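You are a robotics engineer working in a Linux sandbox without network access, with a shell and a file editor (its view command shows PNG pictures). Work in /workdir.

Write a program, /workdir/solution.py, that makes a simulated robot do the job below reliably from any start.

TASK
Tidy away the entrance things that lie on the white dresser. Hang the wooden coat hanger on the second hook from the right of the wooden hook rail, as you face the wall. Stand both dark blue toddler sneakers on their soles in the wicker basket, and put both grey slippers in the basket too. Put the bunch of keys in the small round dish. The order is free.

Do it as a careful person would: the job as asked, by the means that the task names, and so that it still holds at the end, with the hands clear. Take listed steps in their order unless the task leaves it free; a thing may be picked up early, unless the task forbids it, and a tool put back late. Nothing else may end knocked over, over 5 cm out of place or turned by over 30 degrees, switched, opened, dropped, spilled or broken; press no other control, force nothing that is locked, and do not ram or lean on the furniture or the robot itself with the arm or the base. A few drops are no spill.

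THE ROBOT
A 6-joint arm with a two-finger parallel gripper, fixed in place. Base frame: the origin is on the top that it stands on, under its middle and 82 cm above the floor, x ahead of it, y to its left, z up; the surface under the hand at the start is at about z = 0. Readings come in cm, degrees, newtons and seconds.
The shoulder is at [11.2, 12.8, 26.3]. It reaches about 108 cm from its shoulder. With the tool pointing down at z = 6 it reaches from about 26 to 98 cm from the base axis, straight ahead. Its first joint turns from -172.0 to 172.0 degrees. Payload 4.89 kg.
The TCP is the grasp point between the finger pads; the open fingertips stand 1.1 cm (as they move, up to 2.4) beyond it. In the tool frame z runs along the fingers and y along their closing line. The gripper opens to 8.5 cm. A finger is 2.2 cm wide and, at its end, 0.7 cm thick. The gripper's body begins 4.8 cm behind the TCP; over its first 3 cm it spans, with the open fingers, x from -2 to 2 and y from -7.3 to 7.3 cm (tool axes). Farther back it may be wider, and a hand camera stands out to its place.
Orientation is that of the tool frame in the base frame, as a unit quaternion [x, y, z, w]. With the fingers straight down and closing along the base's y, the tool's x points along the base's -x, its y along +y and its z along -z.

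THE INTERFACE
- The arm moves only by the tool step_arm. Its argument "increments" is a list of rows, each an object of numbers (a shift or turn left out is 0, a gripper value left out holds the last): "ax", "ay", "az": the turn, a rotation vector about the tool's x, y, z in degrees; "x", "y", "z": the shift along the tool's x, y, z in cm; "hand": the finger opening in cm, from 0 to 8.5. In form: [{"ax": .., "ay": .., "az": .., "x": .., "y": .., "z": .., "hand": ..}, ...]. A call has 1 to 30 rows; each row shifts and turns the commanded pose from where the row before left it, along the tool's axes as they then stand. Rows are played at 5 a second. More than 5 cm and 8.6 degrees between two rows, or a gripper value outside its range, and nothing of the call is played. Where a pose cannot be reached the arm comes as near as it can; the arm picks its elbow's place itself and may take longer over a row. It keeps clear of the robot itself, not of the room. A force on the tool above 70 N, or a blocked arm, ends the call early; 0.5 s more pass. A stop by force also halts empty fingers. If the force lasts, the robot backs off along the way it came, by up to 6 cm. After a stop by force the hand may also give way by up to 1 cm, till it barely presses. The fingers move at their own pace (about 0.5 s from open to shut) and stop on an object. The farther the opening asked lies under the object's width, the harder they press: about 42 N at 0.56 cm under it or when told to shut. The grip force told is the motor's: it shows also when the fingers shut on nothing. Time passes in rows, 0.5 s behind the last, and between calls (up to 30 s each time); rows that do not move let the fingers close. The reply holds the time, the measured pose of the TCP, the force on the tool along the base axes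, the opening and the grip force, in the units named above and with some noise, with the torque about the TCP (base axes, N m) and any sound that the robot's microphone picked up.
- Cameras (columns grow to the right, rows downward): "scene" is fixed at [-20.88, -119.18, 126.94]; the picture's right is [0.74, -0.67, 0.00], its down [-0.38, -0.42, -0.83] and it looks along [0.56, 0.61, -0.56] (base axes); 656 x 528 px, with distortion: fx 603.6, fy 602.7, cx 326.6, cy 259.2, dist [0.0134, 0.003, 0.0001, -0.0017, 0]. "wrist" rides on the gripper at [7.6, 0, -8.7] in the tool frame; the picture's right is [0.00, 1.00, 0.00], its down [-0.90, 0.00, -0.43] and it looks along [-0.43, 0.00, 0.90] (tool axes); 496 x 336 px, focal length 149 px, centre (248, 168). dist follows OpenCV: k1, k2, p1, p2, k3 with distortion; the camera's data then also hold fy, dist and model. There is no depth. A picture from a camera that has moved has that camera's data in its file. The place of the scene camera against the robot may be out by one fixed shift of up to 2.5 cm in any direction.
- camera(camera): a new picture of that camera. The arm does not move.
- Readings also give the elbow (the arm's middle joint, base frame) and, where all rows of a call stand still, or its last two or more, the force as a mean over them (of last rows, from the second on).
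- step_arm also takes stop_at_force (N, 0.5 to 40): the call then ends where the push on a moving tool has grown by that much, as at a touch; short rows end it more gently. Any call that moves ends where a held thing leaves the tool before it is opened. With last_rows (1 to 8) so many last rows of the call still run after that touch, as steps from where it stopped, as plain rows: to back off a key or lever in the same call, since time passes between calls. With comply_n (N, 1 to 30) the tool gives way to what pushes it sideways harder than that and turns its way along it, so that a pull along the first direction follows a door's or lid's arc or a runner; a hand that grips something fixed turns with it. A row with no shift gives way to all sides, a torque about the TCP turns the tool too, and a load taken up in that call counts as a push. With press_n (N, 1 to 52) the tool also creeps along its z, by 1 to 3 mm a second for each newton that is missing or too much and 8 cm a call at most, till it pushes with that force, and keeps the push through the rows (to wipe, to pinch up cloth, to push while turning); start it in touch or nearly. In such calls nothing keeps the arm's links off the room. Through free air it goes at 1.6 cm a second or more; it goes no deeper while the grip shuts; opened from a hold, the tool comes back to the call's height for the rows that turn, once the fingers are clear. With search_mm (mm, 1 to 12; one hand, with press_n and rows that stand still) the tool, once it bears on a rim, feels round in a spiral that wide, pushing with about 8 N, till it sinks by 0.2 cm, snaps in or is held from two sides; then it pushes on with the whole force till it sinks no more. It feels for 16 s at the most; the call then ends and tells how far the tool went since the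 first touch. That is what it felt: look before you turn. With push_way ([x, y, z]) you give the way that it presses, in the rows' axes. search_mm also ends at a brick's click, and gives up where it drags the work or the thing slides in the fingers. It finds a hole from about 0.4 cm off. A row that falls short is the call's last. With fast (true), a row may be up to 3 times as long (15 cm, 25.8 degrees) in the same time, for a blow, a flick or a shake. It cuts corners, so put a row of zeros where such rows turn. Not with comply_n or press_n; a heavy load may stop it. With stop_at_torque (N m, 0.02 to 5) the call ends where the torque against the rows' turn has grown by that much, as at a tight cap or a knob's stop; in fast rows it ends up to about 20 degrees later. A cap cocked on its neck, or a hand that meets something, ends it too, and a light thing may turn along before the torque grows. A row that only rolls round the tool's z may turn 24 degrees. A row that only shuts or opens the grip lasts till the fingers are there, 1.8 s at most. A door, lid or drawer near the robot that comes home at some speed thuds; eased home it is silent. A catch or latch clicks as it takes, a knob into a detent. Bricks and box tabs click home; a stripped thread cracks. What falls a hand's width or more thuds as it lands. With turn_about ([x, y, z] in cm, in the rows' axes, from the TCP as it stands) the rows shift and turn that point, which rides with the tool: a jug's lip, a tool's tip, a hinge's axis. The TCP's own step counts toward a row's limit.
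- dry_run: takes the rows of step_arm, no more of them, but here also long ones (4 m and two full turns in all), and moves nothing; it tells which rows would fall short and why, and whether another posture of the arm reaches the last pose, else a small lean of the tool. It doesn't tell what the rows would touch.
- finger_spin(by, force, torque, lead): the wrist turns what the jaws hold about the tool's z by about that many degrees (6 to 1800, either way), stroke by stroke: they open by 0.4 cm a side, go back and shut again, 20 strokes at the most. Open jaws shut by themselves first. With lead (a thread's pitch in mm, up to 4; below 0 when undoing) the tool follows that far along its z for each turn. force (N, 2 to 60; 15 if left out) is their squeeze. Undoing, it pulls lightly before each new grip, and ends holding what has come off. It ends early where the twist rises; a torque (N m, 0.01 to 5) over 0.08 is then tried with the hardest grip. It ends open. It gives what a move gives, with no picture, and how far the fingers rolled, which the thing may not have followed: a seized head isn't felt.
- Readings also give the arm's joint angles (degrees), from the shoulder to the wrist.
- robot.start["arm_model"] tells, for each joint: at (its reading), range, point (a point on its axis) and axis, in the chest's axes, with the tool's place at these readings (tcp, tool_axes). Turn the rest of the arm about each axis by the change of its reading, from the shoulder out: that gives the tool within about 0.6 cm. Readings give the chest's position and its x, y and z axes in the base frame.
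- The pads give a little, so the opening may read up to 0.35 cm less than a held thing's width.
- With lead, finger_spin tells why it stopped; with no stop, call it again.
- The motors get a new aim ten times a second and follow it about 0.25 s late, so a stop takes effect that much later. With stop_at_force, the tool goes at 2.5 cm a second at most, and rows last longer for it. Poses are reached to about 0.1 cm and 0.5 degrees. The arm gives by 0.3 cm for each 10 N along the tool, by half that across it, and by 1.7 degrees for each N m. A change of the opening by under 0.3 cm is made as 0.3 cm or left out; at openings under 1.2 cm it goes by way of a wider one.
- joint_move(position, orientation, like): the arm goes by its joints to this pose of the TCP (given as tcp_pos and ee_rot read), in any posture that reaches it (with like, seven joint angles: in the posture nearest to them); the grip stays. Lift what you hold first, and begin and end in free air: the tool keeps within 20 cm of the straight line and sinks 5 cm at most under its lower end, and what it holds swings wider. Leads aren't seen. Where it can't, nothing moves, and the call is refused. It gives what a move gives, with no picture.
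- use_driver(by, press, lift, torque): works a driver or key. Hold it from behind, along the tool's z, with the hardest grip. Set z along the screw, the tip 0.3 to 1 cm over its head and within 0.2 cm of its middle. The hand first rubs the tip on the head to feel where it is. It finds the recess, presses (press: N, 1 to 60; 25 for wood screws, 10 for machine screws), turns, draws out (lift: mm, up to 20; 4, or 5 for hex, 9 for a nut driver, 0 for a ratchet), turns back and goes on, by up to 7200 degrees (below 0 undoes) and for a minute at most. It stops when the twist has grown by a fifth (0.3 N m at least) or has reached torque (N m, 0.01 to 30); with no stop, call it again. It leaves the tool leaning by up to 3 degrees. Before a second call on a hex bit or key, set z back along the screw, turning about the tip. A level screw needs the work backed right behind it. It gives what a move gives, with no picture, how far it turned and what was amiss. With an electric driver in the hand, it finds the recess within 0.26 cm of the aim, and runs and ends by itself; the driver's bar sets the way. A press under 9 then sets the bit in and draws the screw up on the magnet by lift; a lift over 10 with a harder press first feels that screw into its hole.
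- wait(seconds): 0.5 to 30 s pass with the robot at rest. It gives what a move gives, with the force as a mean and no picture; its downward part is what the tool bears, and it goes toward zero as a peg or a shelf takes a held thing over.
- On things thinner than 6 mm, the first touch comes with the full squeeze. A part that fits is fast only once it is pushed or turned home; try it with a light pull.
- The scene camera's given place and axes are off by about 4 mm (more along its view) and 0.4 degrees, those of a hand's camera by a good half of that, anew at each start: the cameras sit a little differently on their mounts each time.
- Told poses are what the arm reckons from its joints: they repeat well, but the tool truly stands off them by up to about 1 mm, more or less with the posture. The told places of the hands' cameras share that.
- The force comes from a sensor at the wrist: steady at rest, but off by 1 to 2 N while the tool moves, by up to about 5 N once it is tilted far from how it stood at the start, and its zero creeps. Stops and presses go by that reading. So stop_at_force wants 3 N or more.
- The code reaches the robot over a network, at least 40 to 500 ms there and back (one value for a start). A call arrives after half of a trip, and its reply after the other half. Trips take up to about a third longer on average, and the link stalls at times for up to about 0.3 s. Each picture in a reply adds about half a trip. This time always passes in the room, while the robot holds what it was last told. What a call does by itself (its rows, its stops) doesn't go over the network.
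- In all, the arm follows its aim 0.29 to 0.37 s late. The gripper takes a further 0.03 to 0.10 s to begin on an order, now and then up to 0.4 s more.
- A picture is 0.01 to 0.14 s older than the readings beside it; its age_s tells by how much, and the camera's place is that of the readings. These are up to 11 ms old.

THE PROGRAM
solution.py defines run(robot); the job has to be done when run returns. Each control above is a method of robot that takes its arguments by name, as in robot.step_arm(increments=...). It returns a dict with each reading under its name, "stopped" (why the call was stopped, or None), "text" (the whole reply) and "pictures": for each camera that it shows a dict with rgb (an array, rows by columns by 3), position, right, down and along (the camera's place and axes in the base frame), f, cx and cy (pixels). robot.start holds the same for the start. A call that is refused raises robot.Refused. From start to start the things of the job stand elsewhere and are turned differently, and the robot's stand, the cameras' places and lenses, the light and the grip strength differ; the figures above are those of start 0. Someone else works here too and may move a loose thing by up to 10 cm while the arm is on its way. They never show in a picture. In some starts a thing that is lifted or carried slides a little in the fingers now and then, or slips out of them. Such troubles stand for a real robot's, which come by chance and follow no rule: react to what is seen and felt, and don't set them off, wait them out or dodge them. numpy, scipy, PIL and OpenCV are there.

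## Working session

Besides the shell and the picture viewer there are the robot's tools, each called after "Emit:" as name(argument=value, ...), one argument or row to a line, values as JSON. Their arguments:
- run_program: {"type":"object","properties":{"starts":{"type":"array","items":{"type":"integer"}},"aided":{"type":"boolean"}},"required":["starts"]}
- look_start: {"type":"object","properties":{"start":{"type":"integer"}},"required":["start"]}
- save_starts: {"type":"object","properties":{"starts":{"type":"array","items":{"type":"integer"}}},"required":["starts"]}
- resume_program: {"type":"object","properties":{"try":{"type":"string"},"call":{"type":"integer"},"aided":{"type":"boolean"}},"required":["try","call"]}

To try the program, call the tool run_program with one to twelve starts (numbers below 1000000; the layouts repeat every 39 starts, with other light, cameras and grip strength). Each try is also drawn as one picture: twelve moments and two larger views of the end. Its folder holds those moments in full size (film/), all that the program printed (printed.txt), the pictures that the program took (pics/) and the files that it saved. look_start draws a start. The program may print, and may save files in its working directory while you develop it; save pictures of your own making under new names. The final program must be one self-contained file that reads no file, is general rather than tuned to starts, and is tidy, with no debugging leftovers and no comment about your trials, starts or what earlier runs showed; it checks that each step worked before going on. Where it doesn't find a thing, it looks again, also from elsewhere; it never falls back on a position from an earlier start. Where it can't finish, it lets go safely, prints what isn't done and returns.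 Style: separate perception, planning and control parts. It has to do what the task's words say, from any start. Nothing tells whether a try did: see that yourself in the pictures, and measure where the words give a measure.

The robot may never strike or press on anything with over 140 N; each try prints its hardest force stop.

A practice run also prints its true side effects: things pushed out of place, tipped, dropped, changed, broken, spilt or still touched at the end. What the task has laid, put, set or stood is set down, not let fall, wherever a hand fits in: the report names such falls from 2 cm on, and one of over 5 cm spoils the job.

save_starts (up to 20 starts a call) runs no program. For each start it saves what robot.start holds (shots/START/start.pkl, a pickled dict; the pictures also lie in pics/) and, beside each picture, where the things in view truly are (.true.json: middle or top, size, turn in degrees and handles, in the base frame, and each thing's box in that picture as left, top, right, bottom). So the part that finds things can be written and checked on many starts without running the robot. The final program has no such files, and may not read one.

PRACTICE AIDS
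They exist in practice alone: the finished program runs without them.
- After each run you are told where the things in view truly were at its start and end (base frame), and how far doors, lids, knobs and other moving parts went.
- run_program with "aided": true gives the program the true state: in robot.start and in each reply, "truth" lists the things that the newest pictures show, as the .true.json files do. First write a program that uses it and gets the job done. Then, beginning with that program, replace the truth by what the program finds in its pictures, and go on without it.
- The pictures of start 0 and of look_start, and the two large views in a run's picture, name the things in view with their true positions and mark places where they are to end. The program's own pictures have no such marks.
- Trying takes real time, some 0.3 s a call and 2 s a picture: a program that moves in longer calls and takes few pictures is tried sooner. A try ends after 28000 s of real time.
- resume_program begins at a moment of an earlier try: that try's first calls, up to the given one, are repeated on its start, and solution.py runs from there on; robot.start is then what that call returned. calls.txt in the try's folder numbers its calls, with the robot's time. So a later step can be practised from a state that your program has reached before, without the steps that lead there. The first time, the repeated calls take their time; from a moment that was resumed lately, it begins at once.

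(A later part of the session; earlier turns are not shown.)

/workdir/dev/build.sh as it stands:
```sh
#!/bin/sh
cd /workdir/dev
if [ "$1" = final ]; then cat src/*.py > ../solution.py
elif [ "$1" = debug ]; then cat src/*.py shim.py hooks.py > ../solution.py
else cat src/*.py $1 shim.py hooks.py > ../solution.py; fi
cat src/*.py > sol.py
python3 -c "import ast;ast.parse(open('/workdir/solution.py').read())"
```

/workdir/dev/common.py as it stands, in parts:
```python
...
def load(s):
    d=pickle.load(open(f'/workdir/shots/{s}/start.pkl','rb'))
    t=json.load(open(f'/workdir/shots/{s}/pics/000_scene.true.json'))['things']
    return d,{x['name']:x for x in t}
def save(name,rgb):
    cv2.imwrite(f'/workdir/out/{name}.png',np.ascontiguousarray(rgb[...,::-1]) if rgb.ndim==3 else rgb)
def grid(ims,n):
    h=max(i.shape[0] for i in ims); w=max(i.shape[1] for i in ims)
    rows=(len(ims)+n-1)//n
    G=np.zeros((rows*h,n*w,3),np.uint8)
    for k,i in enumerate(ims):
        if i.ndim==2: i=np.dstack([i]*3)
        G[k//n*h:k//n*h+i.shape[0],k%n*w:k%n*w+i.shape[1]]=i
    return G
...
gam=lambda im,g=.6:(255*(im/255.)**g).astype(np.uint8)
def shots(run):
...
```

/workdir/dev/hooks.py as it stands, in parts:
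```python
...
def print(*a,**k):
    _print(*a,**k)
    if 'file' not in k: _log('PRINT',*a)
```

```bash
cd /workdir/runs; ls | tail -15; ls 027_start40 027_start40/film; cat /workdir/dev/hooks.py | head -80; tail -30 027_start46/log.txt
```

```text
026_start74
026_start75
026_start76
027_start39
027_start40
027_start41
027_start42
027_start43
027_start44
027_start45
027_start46
027_start47
027_start48
027_start49
027_start50
027_start40:
calls.txt
clutter20.npy
film
film.png
log.txt
pics
printed.txt
shots.pkl
solution.py

027_start40/film:
00_0s.png
01_32s.png
02_59s.png
03_86s.png
04_110s.png
05_138s.png
06_176s.png
07_209s.png
08_262s.png
09_328s.png
10_389s.png
11_470s.png
import time as _time
_NAMES={'sneaker':['left toddler sneaker','right toddler sneaker'],'slipper':['left kids slipper','right kids slipper'],'keys':['bunch of keys'],'dish':['key dish'],'hanger':['wooden hanger'],'basket':['basket'],'rail':['fourth hook rail hook']}
def _err(s):
    if s is None: return 'None'
    out='%s %.2f seen %.1f at %s yaw %.0f tilt %.0f'%(s.kind.name,s.score,s.seen,s.pose.p.round(1),s.pose.yaw,s.pose.tilt)
    T=[_TRUTH[n] for n in _NAMES[s.kind.name] if n in _TRUTH]
    if T:
        mid={'sneaker':(0,0,3.6),'slipper':(0,0,2.2),'keys':(0,0,.35),'hanger':(0,0,.7),'rail':(13.93,-5.5,66.8)}.get(s.kind.name,(0,0,.8)); m=s.pose.world(mid)
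        x=min(T,key=lambda x:np.linalg.norm(np.array(x.get('centre',x.get('top')))-m)); e=m-x.get('centre',x.get('top'))
        out+=' | err %s %.0f ttilt %s'%(e.round(1),wrap(s.pose.yaw-x['yaw']) if s.kind.name!='dish' else 0,x.get('tilt'))
    return out
def _hook(name,fmt):
    f=globals()[name]
    def g(*a,**k):
        t=_time.process_time(); r=f(*a,**k); w=_where(); m=fmt(r,w,*a)
        if m: _log(name,m,'(%.1fs)'%(_time.process_time()-t),w)
        return r
    globals()[name]=g
def _tool(p):
    q=joints_for(p); return '%s q %s'%(p.p.round(1),None if q is None else q.round().astype(int))
_hook('refine',lambda r,w,*a: None if w.startswith(('search<','best<see_held','fit<','best<measure','best<find_rail')) else _err(r))
for _n in ('see_held_hanger','see_held_shoe'): _hook(_n,lambda r,w,*a:_err(r))
_hook('measure_wall',lambda r,w,*a:_err(Sighting(RAIL,r,1,1)))
_hook('search',lambda r,w,*a: '; '.join([_err(s) for s in r[:1]]+['%.2f@%.0f,%.0f'%(s.score,*s.pose.p[:2]) for s in r[1:4]]))
_hook('find_rail',lambda r,w,*a:_err(r))
_hook('find_clutter',lambda r,w,*a:(np.save('clutter%d.npy'%_N[0],r),len(r))[1])
for _n in ('plan_shoe_grasp','plan_shoe_drop','plan_hanger_grasp','plan_keys_pinch','plan_keys_slide','plan_keys_drop'):
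    _hook(_n,lambda r,w,*a: None if 'room' in w else 'None' if r is None else _tool(r.tool)+' tilt %.0f open %s slide %s'%(180-r.tool.tilt,getattr(r,'opening',''),getattr(r,'slide','')))
_hook('plan_route',lambda r,w,*a:'None %s %s'%(a[0].round(),a[1].round()) if r is None else None)
_print=print
def print(*a,**k):
    _print(*a,**k)
    if 'file' not in k: _log('PRINT',*a)
[223] plan_keys_drop [102.7  -3.9   3.9] q [-12  81  20 114  81 146] tilt 15 open  slide  (0.0s) carry_keys<put_keys_in_dish<work_on<tidy
[229] refine dish 0.46 seen 1.0 at [103.2  -3.6   0. ] yaw -29 tilt 0 | err [-0.1  0.1 -0. ] 0 ttilt None (0.0s) best_sighting<follow<check_keys<inspect
[229] search dish 0.44 seen 1.0 at [103.2  -3.6   0. ] yaw -9 tilt 0 | err [-0.1  0.1 -0. ] 0 ttilt None; 0.35@92,-5 (0.1s) best_sighting<follow<check_keys<inspect
[229] search keys 0.52 seen 1.0 at [103.2  -3.7   1. ] yaw -63 tilt 0 | err [-0.1  0.  -0.1] 5 ttilt 8 (0.2s) keys_are_in_dish<check_keys<inspect<work_on
[231] refine dish 0.48 seen 1.0 at [103.2  -3.6   0. ] yaw -31 tilt 0 | err [-0.1  0.1 -0. ] 0 ttilt None (0.0s) best_sighting<follow<check_keys<inspect
[231] search dish 0.47 seen 1.0 at [103.2  -3.6   0. ] yaw -1 tilt 0 | err [-0.1  0.1 -0. ] 0 ttilt None; 0.34@92,-5; 0.30@102,7 (0.1s) best_sighting<follow<check_keys<inspect
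[231] search keys 0.51 seen 1.0 at [103.2  -3.7   1. ] yaw -63 tilt 0 | err [-0.1 -0.  -0.1] 5 ttilt 8 (0.2s) keys_are_in_dish<check_keys<inspect<tidy
[233] refine hanger 0.70 seen 1.0 at [69.1 63.4 54.5] yaw 0 tilt 81 | err [ 0.   2.3 -0.7] 1 ttilt 90 (0.1s) best<find_hanging<check_hanger<inspect
[233] refine hanger 0.69 seen 1.0 at [69.1 61.6 54.7] yaw 180 tilt 97 | err [-0.   1.9 -0.7] -179 ttilt 90 (0.1s) best<find_hanging<check_hanger<inspect
[235] refine basket 0.71 seen 0.8 at [61.2 44.5  0. ] yaw -1 tilt 0 | err [-0.2 -0.4 -0. ] 0 ttilt None (0.0s) follow_basket<look_into_basket<check_shoe<inspect
[235] refine sneaker 0.50 seen 1.0 at [65.6 43.9  0.8] yaw -104 tilt 0 | err [ 0.5 -0.1 -0.4] -9 ttilt 9 (0.0s) best_sighting<follow<check_shoe<inspect
[235] search sneaker 0.49 seen 1.0 at [65.6 43.5  0. ] yaw -103 tilt 0 | err [ 0.5 -0.5 -1.2] -8 ttilt 9; 0.42@55,43 (0.5s) best_sighting<follow<check_shoe<inspect
[235] search sneaker 0.47 seen 1.0 at [57.4 43.8  0.8] yaw -78 tilt 0 | err [-0.3 -0.1 -0. ] 6 ttilt 0; 0.41@67,43 (0.5s) best_sighting<follow<check_shoe<inspect
[235] refine sneaker 0.55 seen 1.0 at [65.6 43.7  0.8] yaw -104 tilt 5 | err [ 0.2 -0.2 -0.4] -9 ttilt 9 (0.0s) follow<check_shoe<inspect<tidy
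[237] refine basket 0.72 seen 0.8 at [61.3 44.5  0. ] yaw -1 tilt 0 | err [-0.1 -0.4 -0. ] 0 ttilt None (0.0s) follow_basket<look_into_basket<check_shoe<inspect
[237] refine sneaker 0.49 seen 1.0 at [57.5 43.4  0.8] yaw -76 tilt 0 | err [-0.2 -0.5 -0. ] 8 ttilt 0 (0.0s) best_sighting<follow<check_shoe<inspect
[237] search sneaker 0.52 seen 1.0 at [57.4 43.4  0. ] yaw -78 tilt 0 | err [-0.3 -0.5 -0.8] 6 ttilt 0; 0.42@68,43 (0.4s) best_sighting<follow<check_shoe<inspect
[237] search sneaker 0.49 seen 1.0 at [57.5 43.4  0.8] yaw -76 tilt 0 | err [-0.2 -0.5 -0. ] 8 ttilt 0; 0.40@68,43 (0.4s) best_sighting<follow<check_shoe<inspect
[237] refine sneaker 0.53 seen 1.0 at [57.3 43.6  0.7] yaw -77 tilt 5 | err [-0.  -0.2 -0.1] 7 ttilt 0 (0.0s) follow<check_shoe<inspect<tidy
[239] refine basket 0.75 seen 0.8 at [61.3 44.5  0. ] yaw -1 tilt 0 | err [-0.1 -0.4 -0. ] 0 ttilt None (0.0s) follow_basket<look_into_basket<check_shoe<inspect
[239] refine slipper 0.73 seen 1.0 at [49.2 44.6  0.8] yaw -96 tilt 9 | err [ 0.  -0.1 -0.1] -1 ttilt 0 (0.0s) best_sighting<follow<check_shoe<inspect
[239] search slipper 0.64 seen 1.0 at [49.2 44.6  0. ] yaw -97 tilt 0 | err [-0.3 -0.  -0.9] -2 ttilt 0; 0.35@57,51 (0.6s) best_sighting<follow<check_shoe<inspect
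[239] search slipper 0.65 seen 1.0 at [49.4 44.5  0.8] yaw -97 tilt 0 | err [-0.1 -0.1 -0.1] -2 ttilt 0; 0.58@72,44; 0.36@57,51 (0.6s) best_sighting<follow<check_shoe<inspect
[239] refine slipper 0.73 seen 1.0 at [49.2 44.6  0.8] yaw -96 tilt 10 | err [ 0.  -0.1 -0.1] -1 ttilt 0 (0.0s) follow<check_shoe<inspect<tidy
[241] refine basket 0.73 seen 0.8 at [61.2 44.5  0. ] yaw -1 tilt 0 | err [-0.2 -0.4 -0. ] 0 ttilt None (0.0s) follow_basket<look_into_basket<check_shoe<inspect
[241] refine slipper 0.68 seen 1.0 at [72.7 44.3  0.5] yaw -88 tilt 14 | err [ 0.3  0.  -0.4] 1 ttilt 0 (0.0s) best_sighting<follow<check_shoe<inspect
[241] search slipper 0.57 seen 1.0 at [72.5 44.4  0. ] yaw -84 tilt 0 | err [ 0.6  0.2 -0.8] 5 ttilt 0 (0.6s) best_sighting<follow<check_shoe<inspect
[241] search slipper 0.63 seen 1.0 at [49.4 44.5  0.8] yaw -98 tilt 0 | err [-0.1 -0.1 -0.1] -3 ttilt 0; 0.60@72,44; 0.33@57,44 (0.6s) best_sighting<follow<check_shoe<inspect
[241] refine slipper 0.68 seen 1.0 at [72.7 44.3  0.5] yaw -87 tilt 14 | err [ 0.3  0.  -0.3] 2 ttilt 0 (0.0s) follow<check_shoe<inspect<tidy
[241] PRINT Everything is tidied away.
```

View /workdir/runs/027_start46/film.png

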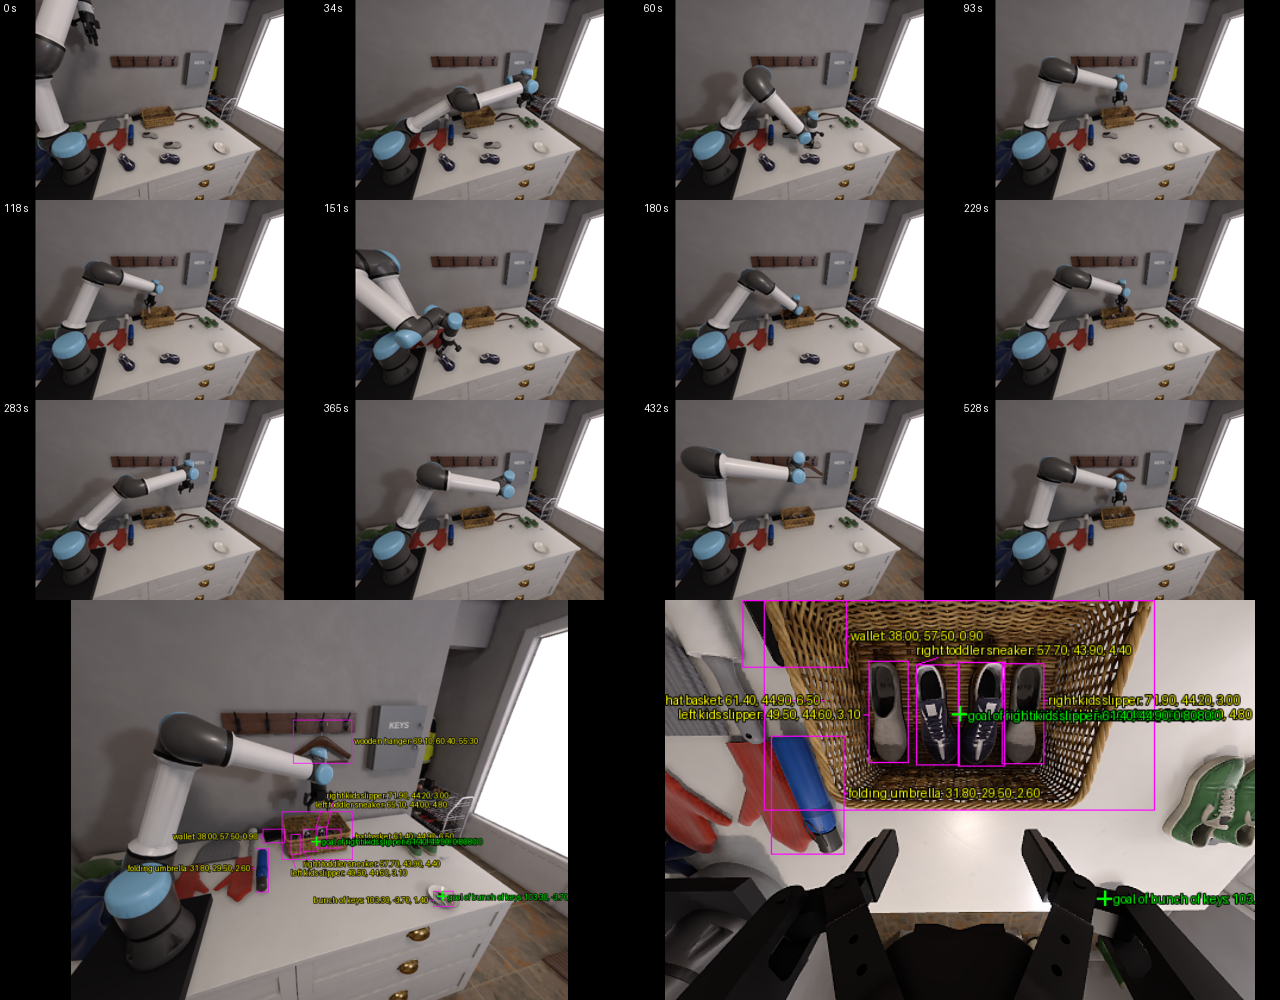

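View /workdir/runs/027_start40/film.png

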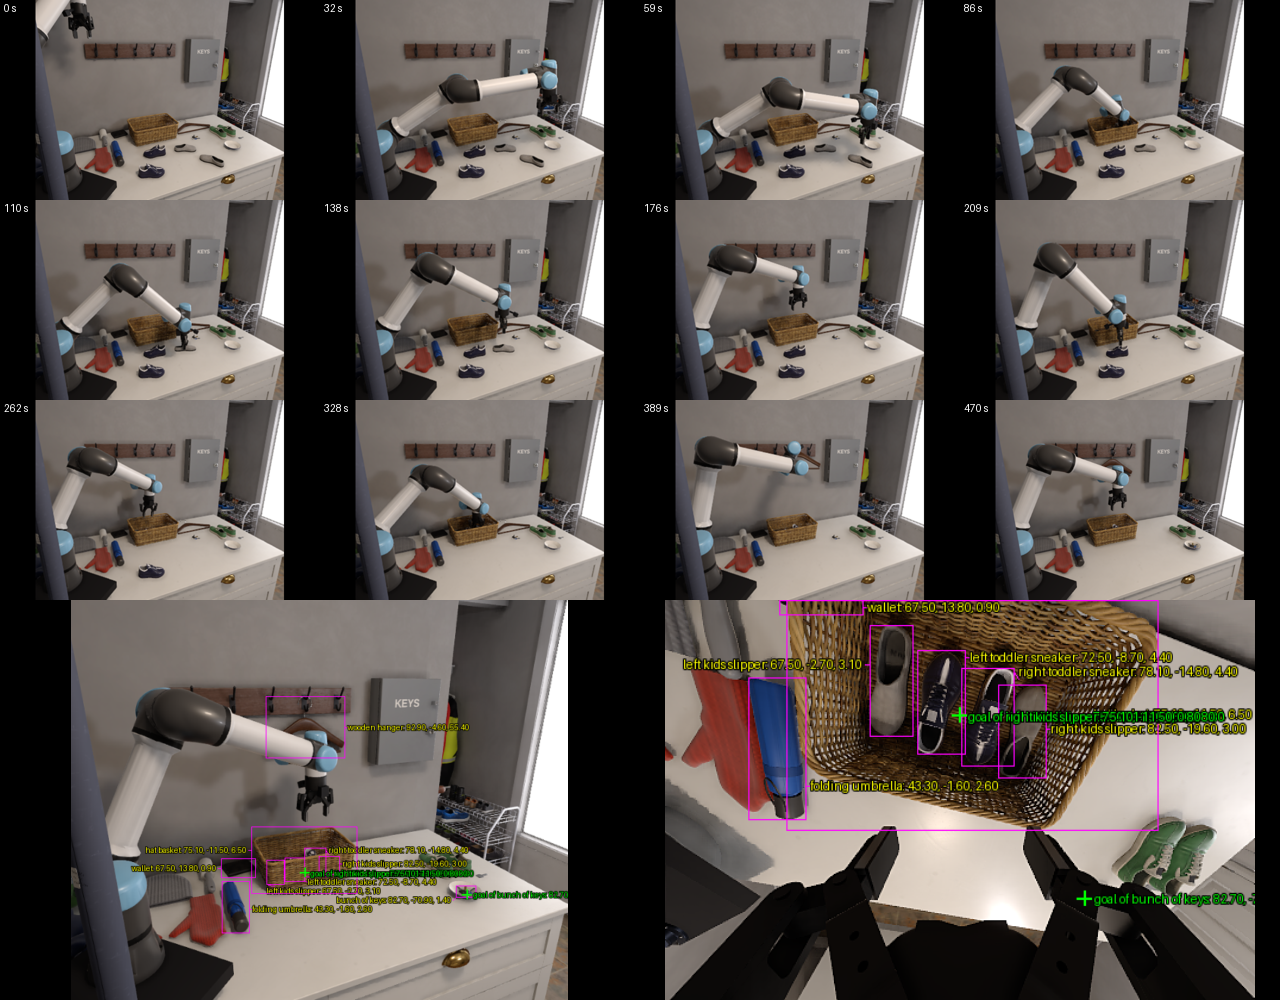

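```bash
cd /workdir/runs; ls 027_start46/pics | tail -8; ls 027_start40/pics | tail -14; grep -n "hanger" 027_start40/log.txt | cut -c1-200 | tail -32
```

```text
275_wrist.json
275_wrist.png
277_wrist.json
277_wrist.png
279_wrist.json
279_wrist.png
281_wrist.json
281_wrist.png
258_wrist.json
258_wrist.png
260_wrist.json
260_wrist.png
262_wrist.json
262_wrist.png
265_wrist.json
265_wrist.png
267_wrist.json
267_wrist.png
269_wrist.json
269_wrist.png
271_wrist.json
271_wrist.png
5:[20] search hanger 0.55 seen 0.9 at [106.5 -34.3   0. ] yaw -45 tilt 0 | err [ 1.3 -0.8 -0. ] -0 ttilt 0 (1.5s) best_sighting<take_stock<survey<tidy
174:[162] plan_hanger_grasp [100.  -30.9   2.5] q [-27  83  21 123  85 167] tilt 20 open 6.3 slide None (0.0s) reach_for<pick<hang_hanger<work_on
175:[164] refine hanger 0.58 seen 1.0 at [105.3 -33.6   0. ] yaw -45 tilt 0 | err [ 0.1 -0.1 -0. ] 0 ttilt 0 (0.1s) best_sighting<follow<reach_for<pick
176:[164] search hanger 0.58 seen 1.0 at [105.3 -33.6   0. ] yaw -45 tilt 0 | err [ 0.1 -0.1  0. ] 0 ttilt 0 (0.3s) best_sighting<follow<reach_for<pick
177:[164] plan_hanger_grasp [ 98.9 -30.3   2.4] q [-27  83  20 118  86 167] tilt 16 open 6.3 slide None (0.0s) reach_for<pick<hang_hanger<work_on
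178:[166] refine hanger 0.57 seen 1.0 at [105.4 -33.6   0. ] yaw -45 tilt 0 | err [ 0.2 -0.1 -0. ] 0 ttilt 0 (0.1s) best_sighting<follow<reach_for<pick
179:[166] search hanger 0.57 seen 1.0 at [105.4 -33.6   0. ] yaw -45 tilt 0 | err [ 0.2 -0.1 -0. ] 0 ttilt 0 (0.3s) best_sighting<follow<reach_for<pick
180:[168] refine hanger 0.52 seen 0.9 at [105.6 -33.7   0. ] yaw -45 tilt 0 | err [ 0.4 -0.2 -0. ] 0 ttilt 0 (0.1s) confirm<reach_for<pick<hang_hanger
181:[170] refine hanger 0.42 seen 0.9 at [105.5 -33.4   0. ] yaw -45 tilt 0 | err [ 0.3  0.1 -0. ] 0 ttilt 0 (0.1s) confirm<pick<hang_hanger<work_on
182:[175] see_held_hanger hanger 0.52 seen 0.8 at [104.2 -33.2  12.3] yaw -43 tilt 7 | err [0.3 0.1 0. ] 1 ttilt 2 (2.2s) see_load<pick<hang_hanger<work_on
183:[177] see_held_hanger hanger 0.53 seen 0.8 at [102.3 -32.9  18.6] yaw -43 tilt 3 | err [ 0.3 -0.1  0.2] 1 ttilt 2 (2.2s) see_load<pick<hang_hanger<work_on
184:[181] see_held_hanger hanger 0.53 seen 0.8 at [ 80.3 -17.2  50. ] yaw -54 tilt 62 | err [0.4 0.1 0.1] -7 ttilt 61 (2.5s) see_load<thread_hanger<hang_hanger<work_on
185:[183] see_held_hanger hanger 0.53 seen 0.8 at [ 81.4 -15.8  62.2] yaw -54 tilt 59 | err [0.4 0.1 0.1] -6 ttilt 58 (2.4s) see_load<thread_hanger<hang_hanger<work_on
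186:[190] STOP stopped in row 11: the force on the tool changed by as much as was asked; the commanded po straight<move<thread_hanger<hang_hanger [83.2 -5.1 54.9] [-0.6  3.4 -1.8] [ -30   31    0   85
187:[197] refine hanger 0.62 seen 1.0 at [94.  -3.8 55.2] yaw -43 tilt 86 | err [ 0.6  0.3 -0.2] 2 ttilt 90 (0.1s) best<find_hanging<check_hanger<inspect
188:[197] refine hanger 0.63 seen 1.0 at [93.1 -4.4 55.2] yaw 137 tilt 94 | err [ 0.7  0.7 -0.2] -178 ttilt 90 (0.1s) best<find_hanging<check_hanger<inspect
207:[224] refine hanger 0.61 seen 1.0 at [93.8 -3.4 55. ] yaw -44 tilt 87 | err [ 0.4  0.7 -0.4] 1 ttilt 90 (0.1s) best<find_hanging<check_hanger<inspect
208:[224] refine hanger 0.61 seen 1.0 at [92.9 -4.3 55.1] yaw 136 tilt 93 | err [ 0.5  0.8 -0.4] -179 ttilt 90 (0.1s) best<find_hanging<check_hanger<inspect
```

```bash
cd /workdir/dev; cat sheet.py; cat common.py; grep -n "camera" /workdir/runs/027_start40/calls.txt | tail -12; ls /workdir/runs/027_start40/pics/*.png | tail -14
```

```text
import sys
from common import *
S=shots(sys.argv[1])
sel=sys.argv[2] if len(sys.argv)>2 else ':'
S=[c for c in S if c['cam']=='wrist']
if ',' in sel or sel.isdigit(): S=[c for c in S if c['call'] in eval('['+sel+']')]
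elif '-' in sel and ':' not in sel: a,b=map(int,sel.split('-')); S=[c for c in S if a<=c['call']<=b]
else: S=eval('S['+sel+']')
k=float(sys.argv[3]) if len(sys.argv)>3 else 1
ims=[label(cv2.resize(gam(c['rgb'],.8),None,fx=k,fy=k,interpolation=cv2.INTER_AREA),c['tag'][:int(40*k)]) for c in S]
save('a',grid(ims,min(len(ims),int(4.01/k))))
import pickle, json, numpy as np, cv2
def load(s):
    d=pickle.load(open(f'/workdir/shots/{s}/start.pkl','rb'))
    t=json.load(open(f'/workdir/shots/{s}/pics/000_scene.true.json'))['things']
    return d,{x['name']:x for x in t}
def save(name,rgb):
    cv2.imwrite(f'/workdir/out/{name}.png',np.ascontiguousarray(rgb[...,::-1]) if rgb.ndim==3 else rgb)
def grid(ims,n):
    h=max(i.shape[0] for i in ims); w=max(i.shape[1] for i in ims)
    rows=(len(ims)+n-1)//n
    G=np.zeros((rows*h,n*w,3),np.uint8)
    for k,i in enumerate(ims):
        if i.ndim==2: i=np.dstack([i]*3)
        G[k//n*h:k//n*h+i.shape[0],k%n*w:k%n*w+i.shape[1]]=i
    return G
def label(im,t):
    im=np.ascontiguousarray(im).copy()
    cv2.putText(im,str(t),(4,18),cv2.FONT_HERSHEY_SIMPLEX,0.6,(255,255,0),2); return im
def proj(c,P):
    P=np.asarray(P,float)-c['position']; z=P@c['along']; x=P@c['right']/z; y=P@c['down']/z
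    if 'dist' in c:
        k1,k2,p1,p2,k3=c['dist']; r=x*x+y*y; g=1+k1*r+k2*r*r+k3*r**3
        x,y=x*g+2*p1*x*y+p2*(r+2*x*x),y*g+p1*(r+2*y*y)+2*p2*x*y
    return np.stack([c['cx']+c['f']*x,c['cy']+c.get('fy',c['f'])*y],-1),z
def ray(c,u,v):
    d=np.array(c['along'])+np.array(c['right'])*(u-c['cx'])/c['f']+np.array(c['down'])*(v-c['cy'])/c['f']; return d/np.linalg.norm(d)
def tri(obs):
    A=np.zeros((3,3)); b=np.zeros(3)
    for c,u,v in obs:
        d=ray(c,u,v); M=np.eye(3)-np.outer(d,d); A+=M; b+=M@c['position']
    p=np.linalg.solve(A,b); return p,[round(float(np.linalg.norm(np.cross(p-c['position'],ray(c,u,v)))),2) for c,u,v in obs]
def ortho(c,o,a,b,ar,br,res,ticks=None):
    A,B=np.meshgrid(np.arange(ar[0],ar[1],res),np.arange(br[1],br[0],-res))
    uv,z=proj(c,o+A[...,None]*a+B[...,None]*b); uv[z<=0]=-99
    im=cv2.remap(c['rgb'],(uv[...,0]-.5).astype(np.float32),(uv[...,1]-.5).astype(np.float32),cv2.INTER_CUBIC)
    if ticks:
        ov=im.copy()
        for t in np.arange(np.ceil(ar[0]/ticks)*ticks,ar[1],ticks):
            x=int(round((t-ar[0])/res)); cv2.line(ov,(x,0),(x,im.shape[0]),(0,255,255),1); cv2.putText(im,'%g'%t,(x+2,12),0,.4,(255,255,0),1)
        for t in np.arange(np.ceil(br[0]/ticks)*ticks,br[1],ticks):
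            y=int(round((br[1]-t)/res)); cv2.line(ov,(0,y),(im.shape[1],y),(0,255,255),1); cv2.putText(im,'%g'%t,(2,y-2),0,.4,(255,255,0),1)
        im=cv2.addWeighted(im,.8,ov,.2,0)
    return im
import glob
def pics(run,cam='wrist'):
    out=[]
    for f in sorted(glob.glob(f'/workdir/runs/{run}/pics/*_{cam}.json')):
        c={k:(np.array(v) if isinstance(v,list) else v) for k,v in json.load(open(f)).items()}
        c['rgb']=cv2.imread(f[:-5]+'.png')[...,::-1].copy(); c['file']=f; out.append(c)
    return out
gam=lambda im,g=.6:(255*(im/255.)**g).astype(np.uint8)
def shots(run):
    S=pickle.load(open(f'/workdir/runs/{run}/shots.pkl','rb'))
    for c in S:
        if c['rgb'].ndim!=3: c['rgb']=cv2.imdecode(c['rgb'],1)
        c['T']={x['name']:x for x in c['truth'] or []}
    import sol
    cam=lambda c: sol.Pose(c['position'],np.c_[c['right'],c['down'],c['along']])
    W=[c for c in S if c['cam']=='wrist']; rel=cam(W[0]).inverse()@tool(W[0])
    for c in W:
        if c['tcp'] is None:
            t=cam(c)@rel; c['tcp']=t.p; c['quat']=sol.Rotation.from_matrix(t.R).as_quat(); g=c['tag']
            c['width']=(7.2 if ('kids' in g or 'todd' in g) and g.split()[1] in('hover','low','down') else 4.2 if g.split()[1] in('shut','lift','over','set','done') else 8.5)
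    return S
RUNS=['007_start0','007_start1','007_start3','008_start2','008_start7','008_start17','008_start19','008_start26','008_start34']
def tp(T,n):
    import sol
    x=T[n]; p=x.get('centre',x.get('top'))
    if n=='fourth hook rail hook': return sol.Pose.flat(p[0],p[1],x['yaw'])@sol.Pose((-13.93,5.5,0))
    return sol.Pose.flat(p[0],p[1],x['yaw'],x['foot_top_z'][0] if 'foot_top_z' in x else 0)
def tool(c):
    import sol
    return sol.Pose(c['tcp'],sol.Rotation.from_quat(c['quat']).as_matrix())
def view(c):
    import sol
    if 'V' not in c:
        t=tool(c); q=sol.joints_for(t,10)
        c['V']=sol.View(c,sol.robot_balls(q,t,c['width']))
    return c['V']
def overlay(c,items,k=4,pad=14,box=None,g=.8):
    import sol
    V=view(c); pts=[]
    for kind,pose,col in items:
        for p in sol.probes_of(kind,V,pose):
            if p.outward is not None: pts+=[(uv,col) for uv in V.project(pose.world(p.points[p.weights>0]))]
    a=np.array([p for p,_ in pts])
    if box is None: lo=np.clip(a.min(0)-pad,0,(480,320)).astype(int); hi=np.clip(a.max(0)+pad,lo+10,(496,336)).astype(int)
    else: lo,hi=np.array(box[:2]),np.array(box[2:])
    if k>20: k=k/max(hi-lo)
    im=gam(c['rgb'],g).copy(); im[V.free==0,0]=np.maximum(im[V.free==0,0],70)
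    im=cv2.resize(im[lo[1]:hi[1],lo[0]:hi[0]],None,fx=k,fy=k,interpolation=cv2.INTER_CUBIC)
    for p,col in pts: cv2.circle(im,tuple(((p+.5-lo)*k*16).astype(int).tolist()),22,col,-1,cv2.LINE_AA,4)
    return im
199:199 418.3 s camera
201:201 421.0 s camera
203:203 423.8 s camera
205:205 426.4 s camera
214:214 439.5 s camera
220:220 448.9 s camera
222:222 450.5 s camera
224:224 456.2 s camera
226:226 462.6 s camera
228:228 464.8 s camera
230:230 467.0 s camera
232:232 469.6 s camera
/workdir/runs/027_start40/pics/218_wrist.png
/workdir/runs/027_start40/pics/234_wrist.png
/workdir/runs/027_start40/pics/236_wrist.png
/workdir/runs/027_start40/pics/238_wrist.png
/workdir/runs/027_start40/pics/240_wrist.png
/workdir/runs/027_start40/pics/242_wrist.png
/workdir/runs/027_start40/pics/252_wrist.png
/workdir/runs/027_start40/pics/258_wrist.png
/workdir/runs/027_start40/pics/260_wrist.png
/workdir/runs/027_start40/pics/262_wrist.png
/workdir/runs/027_start40/pics/265_wrist.png
/workdir/runs/027_start40/pics/267_wrist.png
/workdir/runs/027_start40/pics/269_wrist.png
/workdir/runs/027_start40/pics/271_wrist.png
```

```bash
cd /workdir/dev; python3 - <<'E'
from common import *
S=[c for c in shots('027_start40') if c['call'] in (197,224)]
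S+=[c for c in shots('027_start46') if c['call'] in (235,)]
ims=[]
for c in S:
    im=gam(c['rgb'],.7)
    ims.append(cv2.resize(im[20:230,140:360],None,fx=3,fy=3,interpolation=cv2.INTER_CUBIC))
save('a',grid(ims,3))
E
```

```text
(no output)
```

View /workdir/out/a.png

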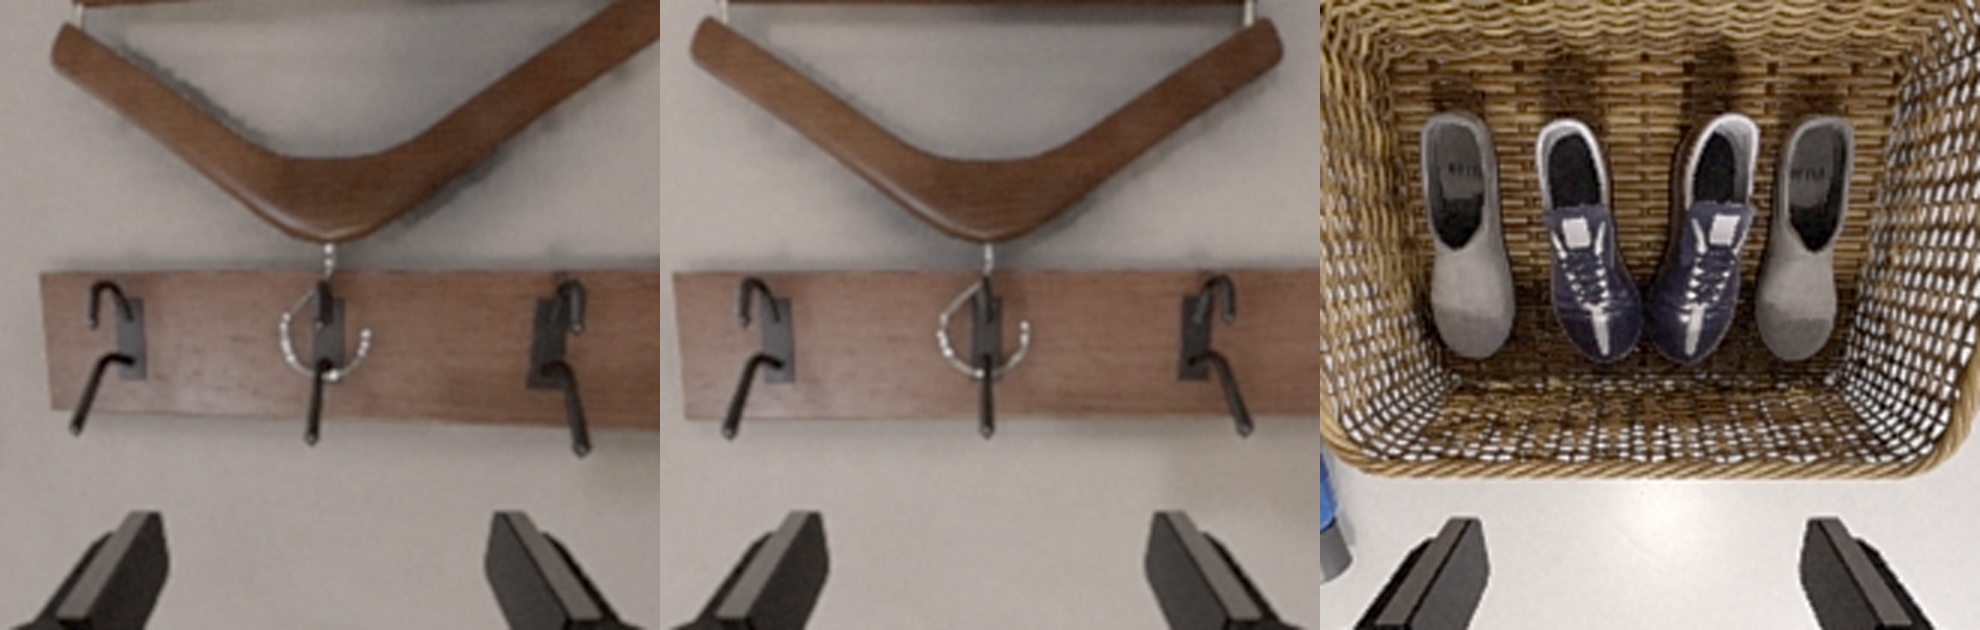

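```bash
cd /workdir/dev; python3 - <<'E'
import pickle,glob,numpy as np
for d in sorted(glob.glob('/workdir/runs/02[4-7]_*/')):
    S=pickle.load(open(d+'shots.pkl','rb'))
    T={}
    for c in S:
        for x in c['truth'] or []: T[x['name']]=x
    a,b=T['left toddler sneaker'],T['right toddler sneaker']
    dy=abs((a['yaw']-b['yaw']+180)%360-180)
    print(d.split('/')[-2],'tilts',a.get('tilt'),b.get('tilt'),'z',a['centre'][2],b['centre'][2],'dyaw %.0f'%dy,'sep %.1f'%np.linalg.norm(np.subtract(a['centre'],b['centre'])[:2]), 'slip tilts',T['left kids slipper'].get('tilt'),T['right kids slipper'].get('tilt'))
E
grep -n "sneaker" /workdir/runs/027_start46/log.txt | cut -c1-170 | sed -n 1,200p | grep -v search | tail -40
```

```text
024_start21 tilts 0 0 z 4.4 4.4 dyaw 2 sep 7.7 slip tilts 0 0
025_start16 tilts 0 0 z 4.4 4.4 dyaw 4 sep 8.8 slip tilts 0 0
025_start17 tilts 0 0 z 4.4 4.4 dyaw 7 sep 7.1 slip tilts 0 0
025_start21 tilts 0 0 z 4.4 4.4 dyaw 4 sep 6.9 slip tilts 0 0
025_start22 tilts 0 0 z 4.4 4.4 dyaw 176 sep 7.6 slip tilts 0 0
025_start23 tilts 0 0 z 4.4 4.4 dyaw 179 sep 8.1 slip tilts 0 0
025_start24 tilts 0 0 z 4.4 4.4 dyaw 179 sep 7.5 slip tilts 0 0
025_start25 tilts 0 0 z 4.4 4.4 dyaw 4 sep 7.9 slip tilts 0 0
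025_start5 tilts 0 0 z 4.4 4.4 dyaw 180 sep 7.4 slip tilts 0 0
026_start65 tilts 0 0 z 4.4 4.4 dyaw 2 sep 7.3 slip tilts 0 0
026_start66 tilts 0 0 z 4.4 4.4 dyaw 178 sep 7.1 slip tilts 0 0
026_start67 tilts 0 0 z 4.4 4.4 dyaw 176 sep 8.1 slip tilts 0 0
026_start68 tilts 0 0 z 4.4 4.4 dyaw 1 sep 7.0 slip tilts 0 0
026_start69 tilts 0 0 z 4.4 4.4 dyaw 180 sep 8.3 slip tilts 0 0
026_start70 tilts 0 0 z 4.4 4.4 dyaw 179 sep 8.2 slip tilts 0 0
026_start71 tilts 0 0 z 4.4 4.4 dyaw 179 sep 8.3 slip tilts 0 0
026_start72 tilts 0 0 z 4.4 4.4 dyaw 178 sep 7.3 slip tilts 0 0
026_start73 tilts 0 0 z 4.4 4.4 dyaw 177 sep 7.0 slip tilts 0 0
026_start74 tilts 0 0 z 4.4 4.4 dyaw 9 sep 7.8 slip tilts 0 0
026_start75 tilts 0 0 z 4.4 4.4 dyaw 179 sep 7.9 slip tilts 0 0
026_start76 tilts 0 0 z 4.4 4.4 dyaw 0 sep 7.3 slip tilts 0 0
027_start39 tilts 0 0 z 4.4 4.4 dyaw 3 sep 7.0 slip tilts 0 0
027_start40 tilts 0 0 z 4.4 4.4 dyaw 179 sep 8.3 slip tilts 0 0
027_start41 tilts 0 0 z 4.4 4.4 dyaw 5 sep 7.0 slip tilts 0 0
027_start42 tilts 0 0 z 4.4 4.4 dyaw 175 sep 8.2 slip tilts 0 0
027_start43 tilts 0 0 z 4.4 4.4 dyaw 0 sep 7.2 slip tilts 0 0
027_start44 tilts 0 0 z 4.4 4.4 dyaw 178 sep 7.6 slip tilts 0 0
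027_start45 tilts 0 0 z 4.4 4.4 dyaw 3 sep 6.8 slip tilts 0 0
027_start46 tilts 9 0 z 4.8 4.4 dyaw 11 sep 7.4 slip tilts 0 0
027_start47 tilts 0 0 z 4.4 4.4 dyaw 1 sep 6.9 slip tilts 0 0
027_start48 tilts 0 0 z 4.4 4.4 dyaw 1 sep 7.4 slip tilts 0 0
027_start49 tilts 0 0 z 4.4 4.4 dyaw 10 sep 8.1 slip tilts 0 0
027_start50 tilts 0 0 z 4.4 4.4 dyaw 180 sep 8.0 slip tilts 0 0
54:[64] refine sneaker 0.66 seen 1.0 at [28.2  4.   0. ] yaw -50 tilt 0 | err [-0.5  0.5 -0. ] -1 ttilt 0 (0.0s) best_sighting<follow<reach_for<pick
56:[66] refine sneaker 0.57 seen 1.0 at [28.2  3.9  0. ] yaw -50 tilt 0 | err [-0.5  0.4  0. ] -1 ttilt 0 (0.0s) confirm<reach_for<pick<stow_shoe
57:[68] refine sneaker 0.55 seen 1.0 at [28.4  3.7  0. ] yaw -48 tilt 0 | err [-0.3  0.2 -0. ] 1 ttilt 0 (0.0s) confirm<pick<stow_shoe<work_on
58:[71] see_held_shoe sneaker 0.47 seen 0.9 at [28.8  3.8 15.8] yaw -47 tilt 1 | err [-0.3  0.4  0.2] -3 ttilt 0 (0.4s) see_load<pick<stow_shoe<work_on
60:[73] see_held_shoe sneaker 0.50 seen 0.9 at [57.6 45.  16.8] yaw -93 tilt 5 | err [-0.3  0.9 -0.5] -8 ttilt 12 (0.4s) see_load<stow_shoe<work_on<tidy
65:[80] refine sneaker 0.40 seen 1.0 at [58.8 44.5  1.4] yaw -82 tilt 3 | err [0.1 0.7 0.6] -2 ttilt 0 (0.0s) best_sighting<follow<check_shoe<inspect
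68:[80] refine sneaker 0.52 seen 1.0 at [58.3 43.3  0.7] yaw -76 tilt 5 | err [-0.  -0.7 -0.1] 4 ttilt 0 (0.0s) follow<check_shoe<inspect<work_on
70:[82] refine sneaker 0.53 seen 1.0 at [59.4 -1.9  0. ] yaw -13 tilt 0 | err [-0.  -0.1  0. ] -2 ttilt 0 (0.0s) best_sighting<follow<reach_for<pick
72:[84] refine sneaker 0.00 seen 1.0 at [59.2 -1.6  0. ] yaw -11 tilt 0 | err [-2.4 -6.8 -0. ] -2 ttilt 0 (0.0s) confirm<reach_for<pick<stow_shoe
73:[86] refine sneaker 0.00 seen 1.0 at [59.  -1.6  0. ] yaw -13 tilt 0 | err [-2.6 -6.8  0. ] -4 ttilt 0 (0.0s) best_sighting<follow<reach_for<pick
76:[89] refine sneaker 0.59 seen 1.0 at [61.4  5.5  0. ] yaw -8 tilt 0 | err [-0.2  0.3 -0. ] 1 ttilt 0 (0.0s) best_sighting<follow<reach_for<pick
78:[91] refine sneaker 0.55 seen 1.0 at [61.2  5.5  0. ] yaw -7 tilt 0 | err [-0.4  0.3 -0. ] 2 ttilt 0 (0.0s) confirm<reach_for<pick<stow_shoe
79:[93] refine sneaker 0.49 seen 1.0 at [61.5  5.6  0. ] yaw -9 tilt 0 | err [-0.1  0.4 -0. ] -0 ttilt 0 (0.0s) confirm<pick<stow_shoe<work_on
80:[98] see_held_shoe sneaker 0.52 seen 0.9 at [61.4  5.  12.7] yaw -10 tilt 10 | err [-0.7  0.5 -0.3] 3 ttilt 1 (0.5s) see_load<pick<stow_shoe<work_on
82:[100] see_held_shoe sneaker 0.42 seen 0.9 at [65.3 44.6 16. ] yaw -89 tilt 7 | err [ 0.3  0.7 -0.4] 4 ttilt 7 (0.5s) see_load<stow_shoe<work_on<tidy
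87:[107] refine sneaker 0.44 seen 1.0 at [65.4 43.7  0.7] yaw -92 tilt 7 | err [ 0.  -0.4 -0.6] 2 ttilt 9 (0.0s) best_sighting<follow<check_shoe<inspect
90:[107] refine sneaker 0.50 seen 1.0 at [66.2 44.   0.8] yaw -102 tilt 5 | err [ 0.1 -0.1 -0.4] -8 ttilt 9 (0.0s) follow<check_shoe<inspect<work_on
173:[235] refine sneaker 0.50 seen 1.0 at [65.6 43.9  0.8] yaw -104 tilt 0 | err [ 0.5 -0.1 -0.4] -9 ttilt 9 (0.0s) best_sighting<follow<check_shoe<inspect
176:[235] refine sneaker 0.55 seen 1.0 at [65.6 43.7  0.8] yaw -104 tilt 5 | err [ 0.2 -0.2 -0.4] -9 ttilt 9 (0.0s) follow<check_shoe<inspect<tidy
178:[237] refine sneaker 0.49 seen 1.0 at [57.5 43.4  0.8] yaw -76 tilt 0 | err [-0.2 -0.5 -0. ] 8 ttilt 0 (0.0s) best_sighting<follow<check_shoe<inspect
181:[237] refine sneaker 0.53 seen 1.0 at [57.3 43.6  0.7] yaw -77 tilt 5 | err [-0.  -0.2 -0.1] 7 ttilt 0 (0.0s) follow<check_shoe<inspect<tidy
```

```bash
cd /workdir/dev; sh build.sh final; wc -l ../solution.py; grep -n "truth\|open(\|pickle\|_log" ../solution.py
```

```text
2297 ../solution.py
```

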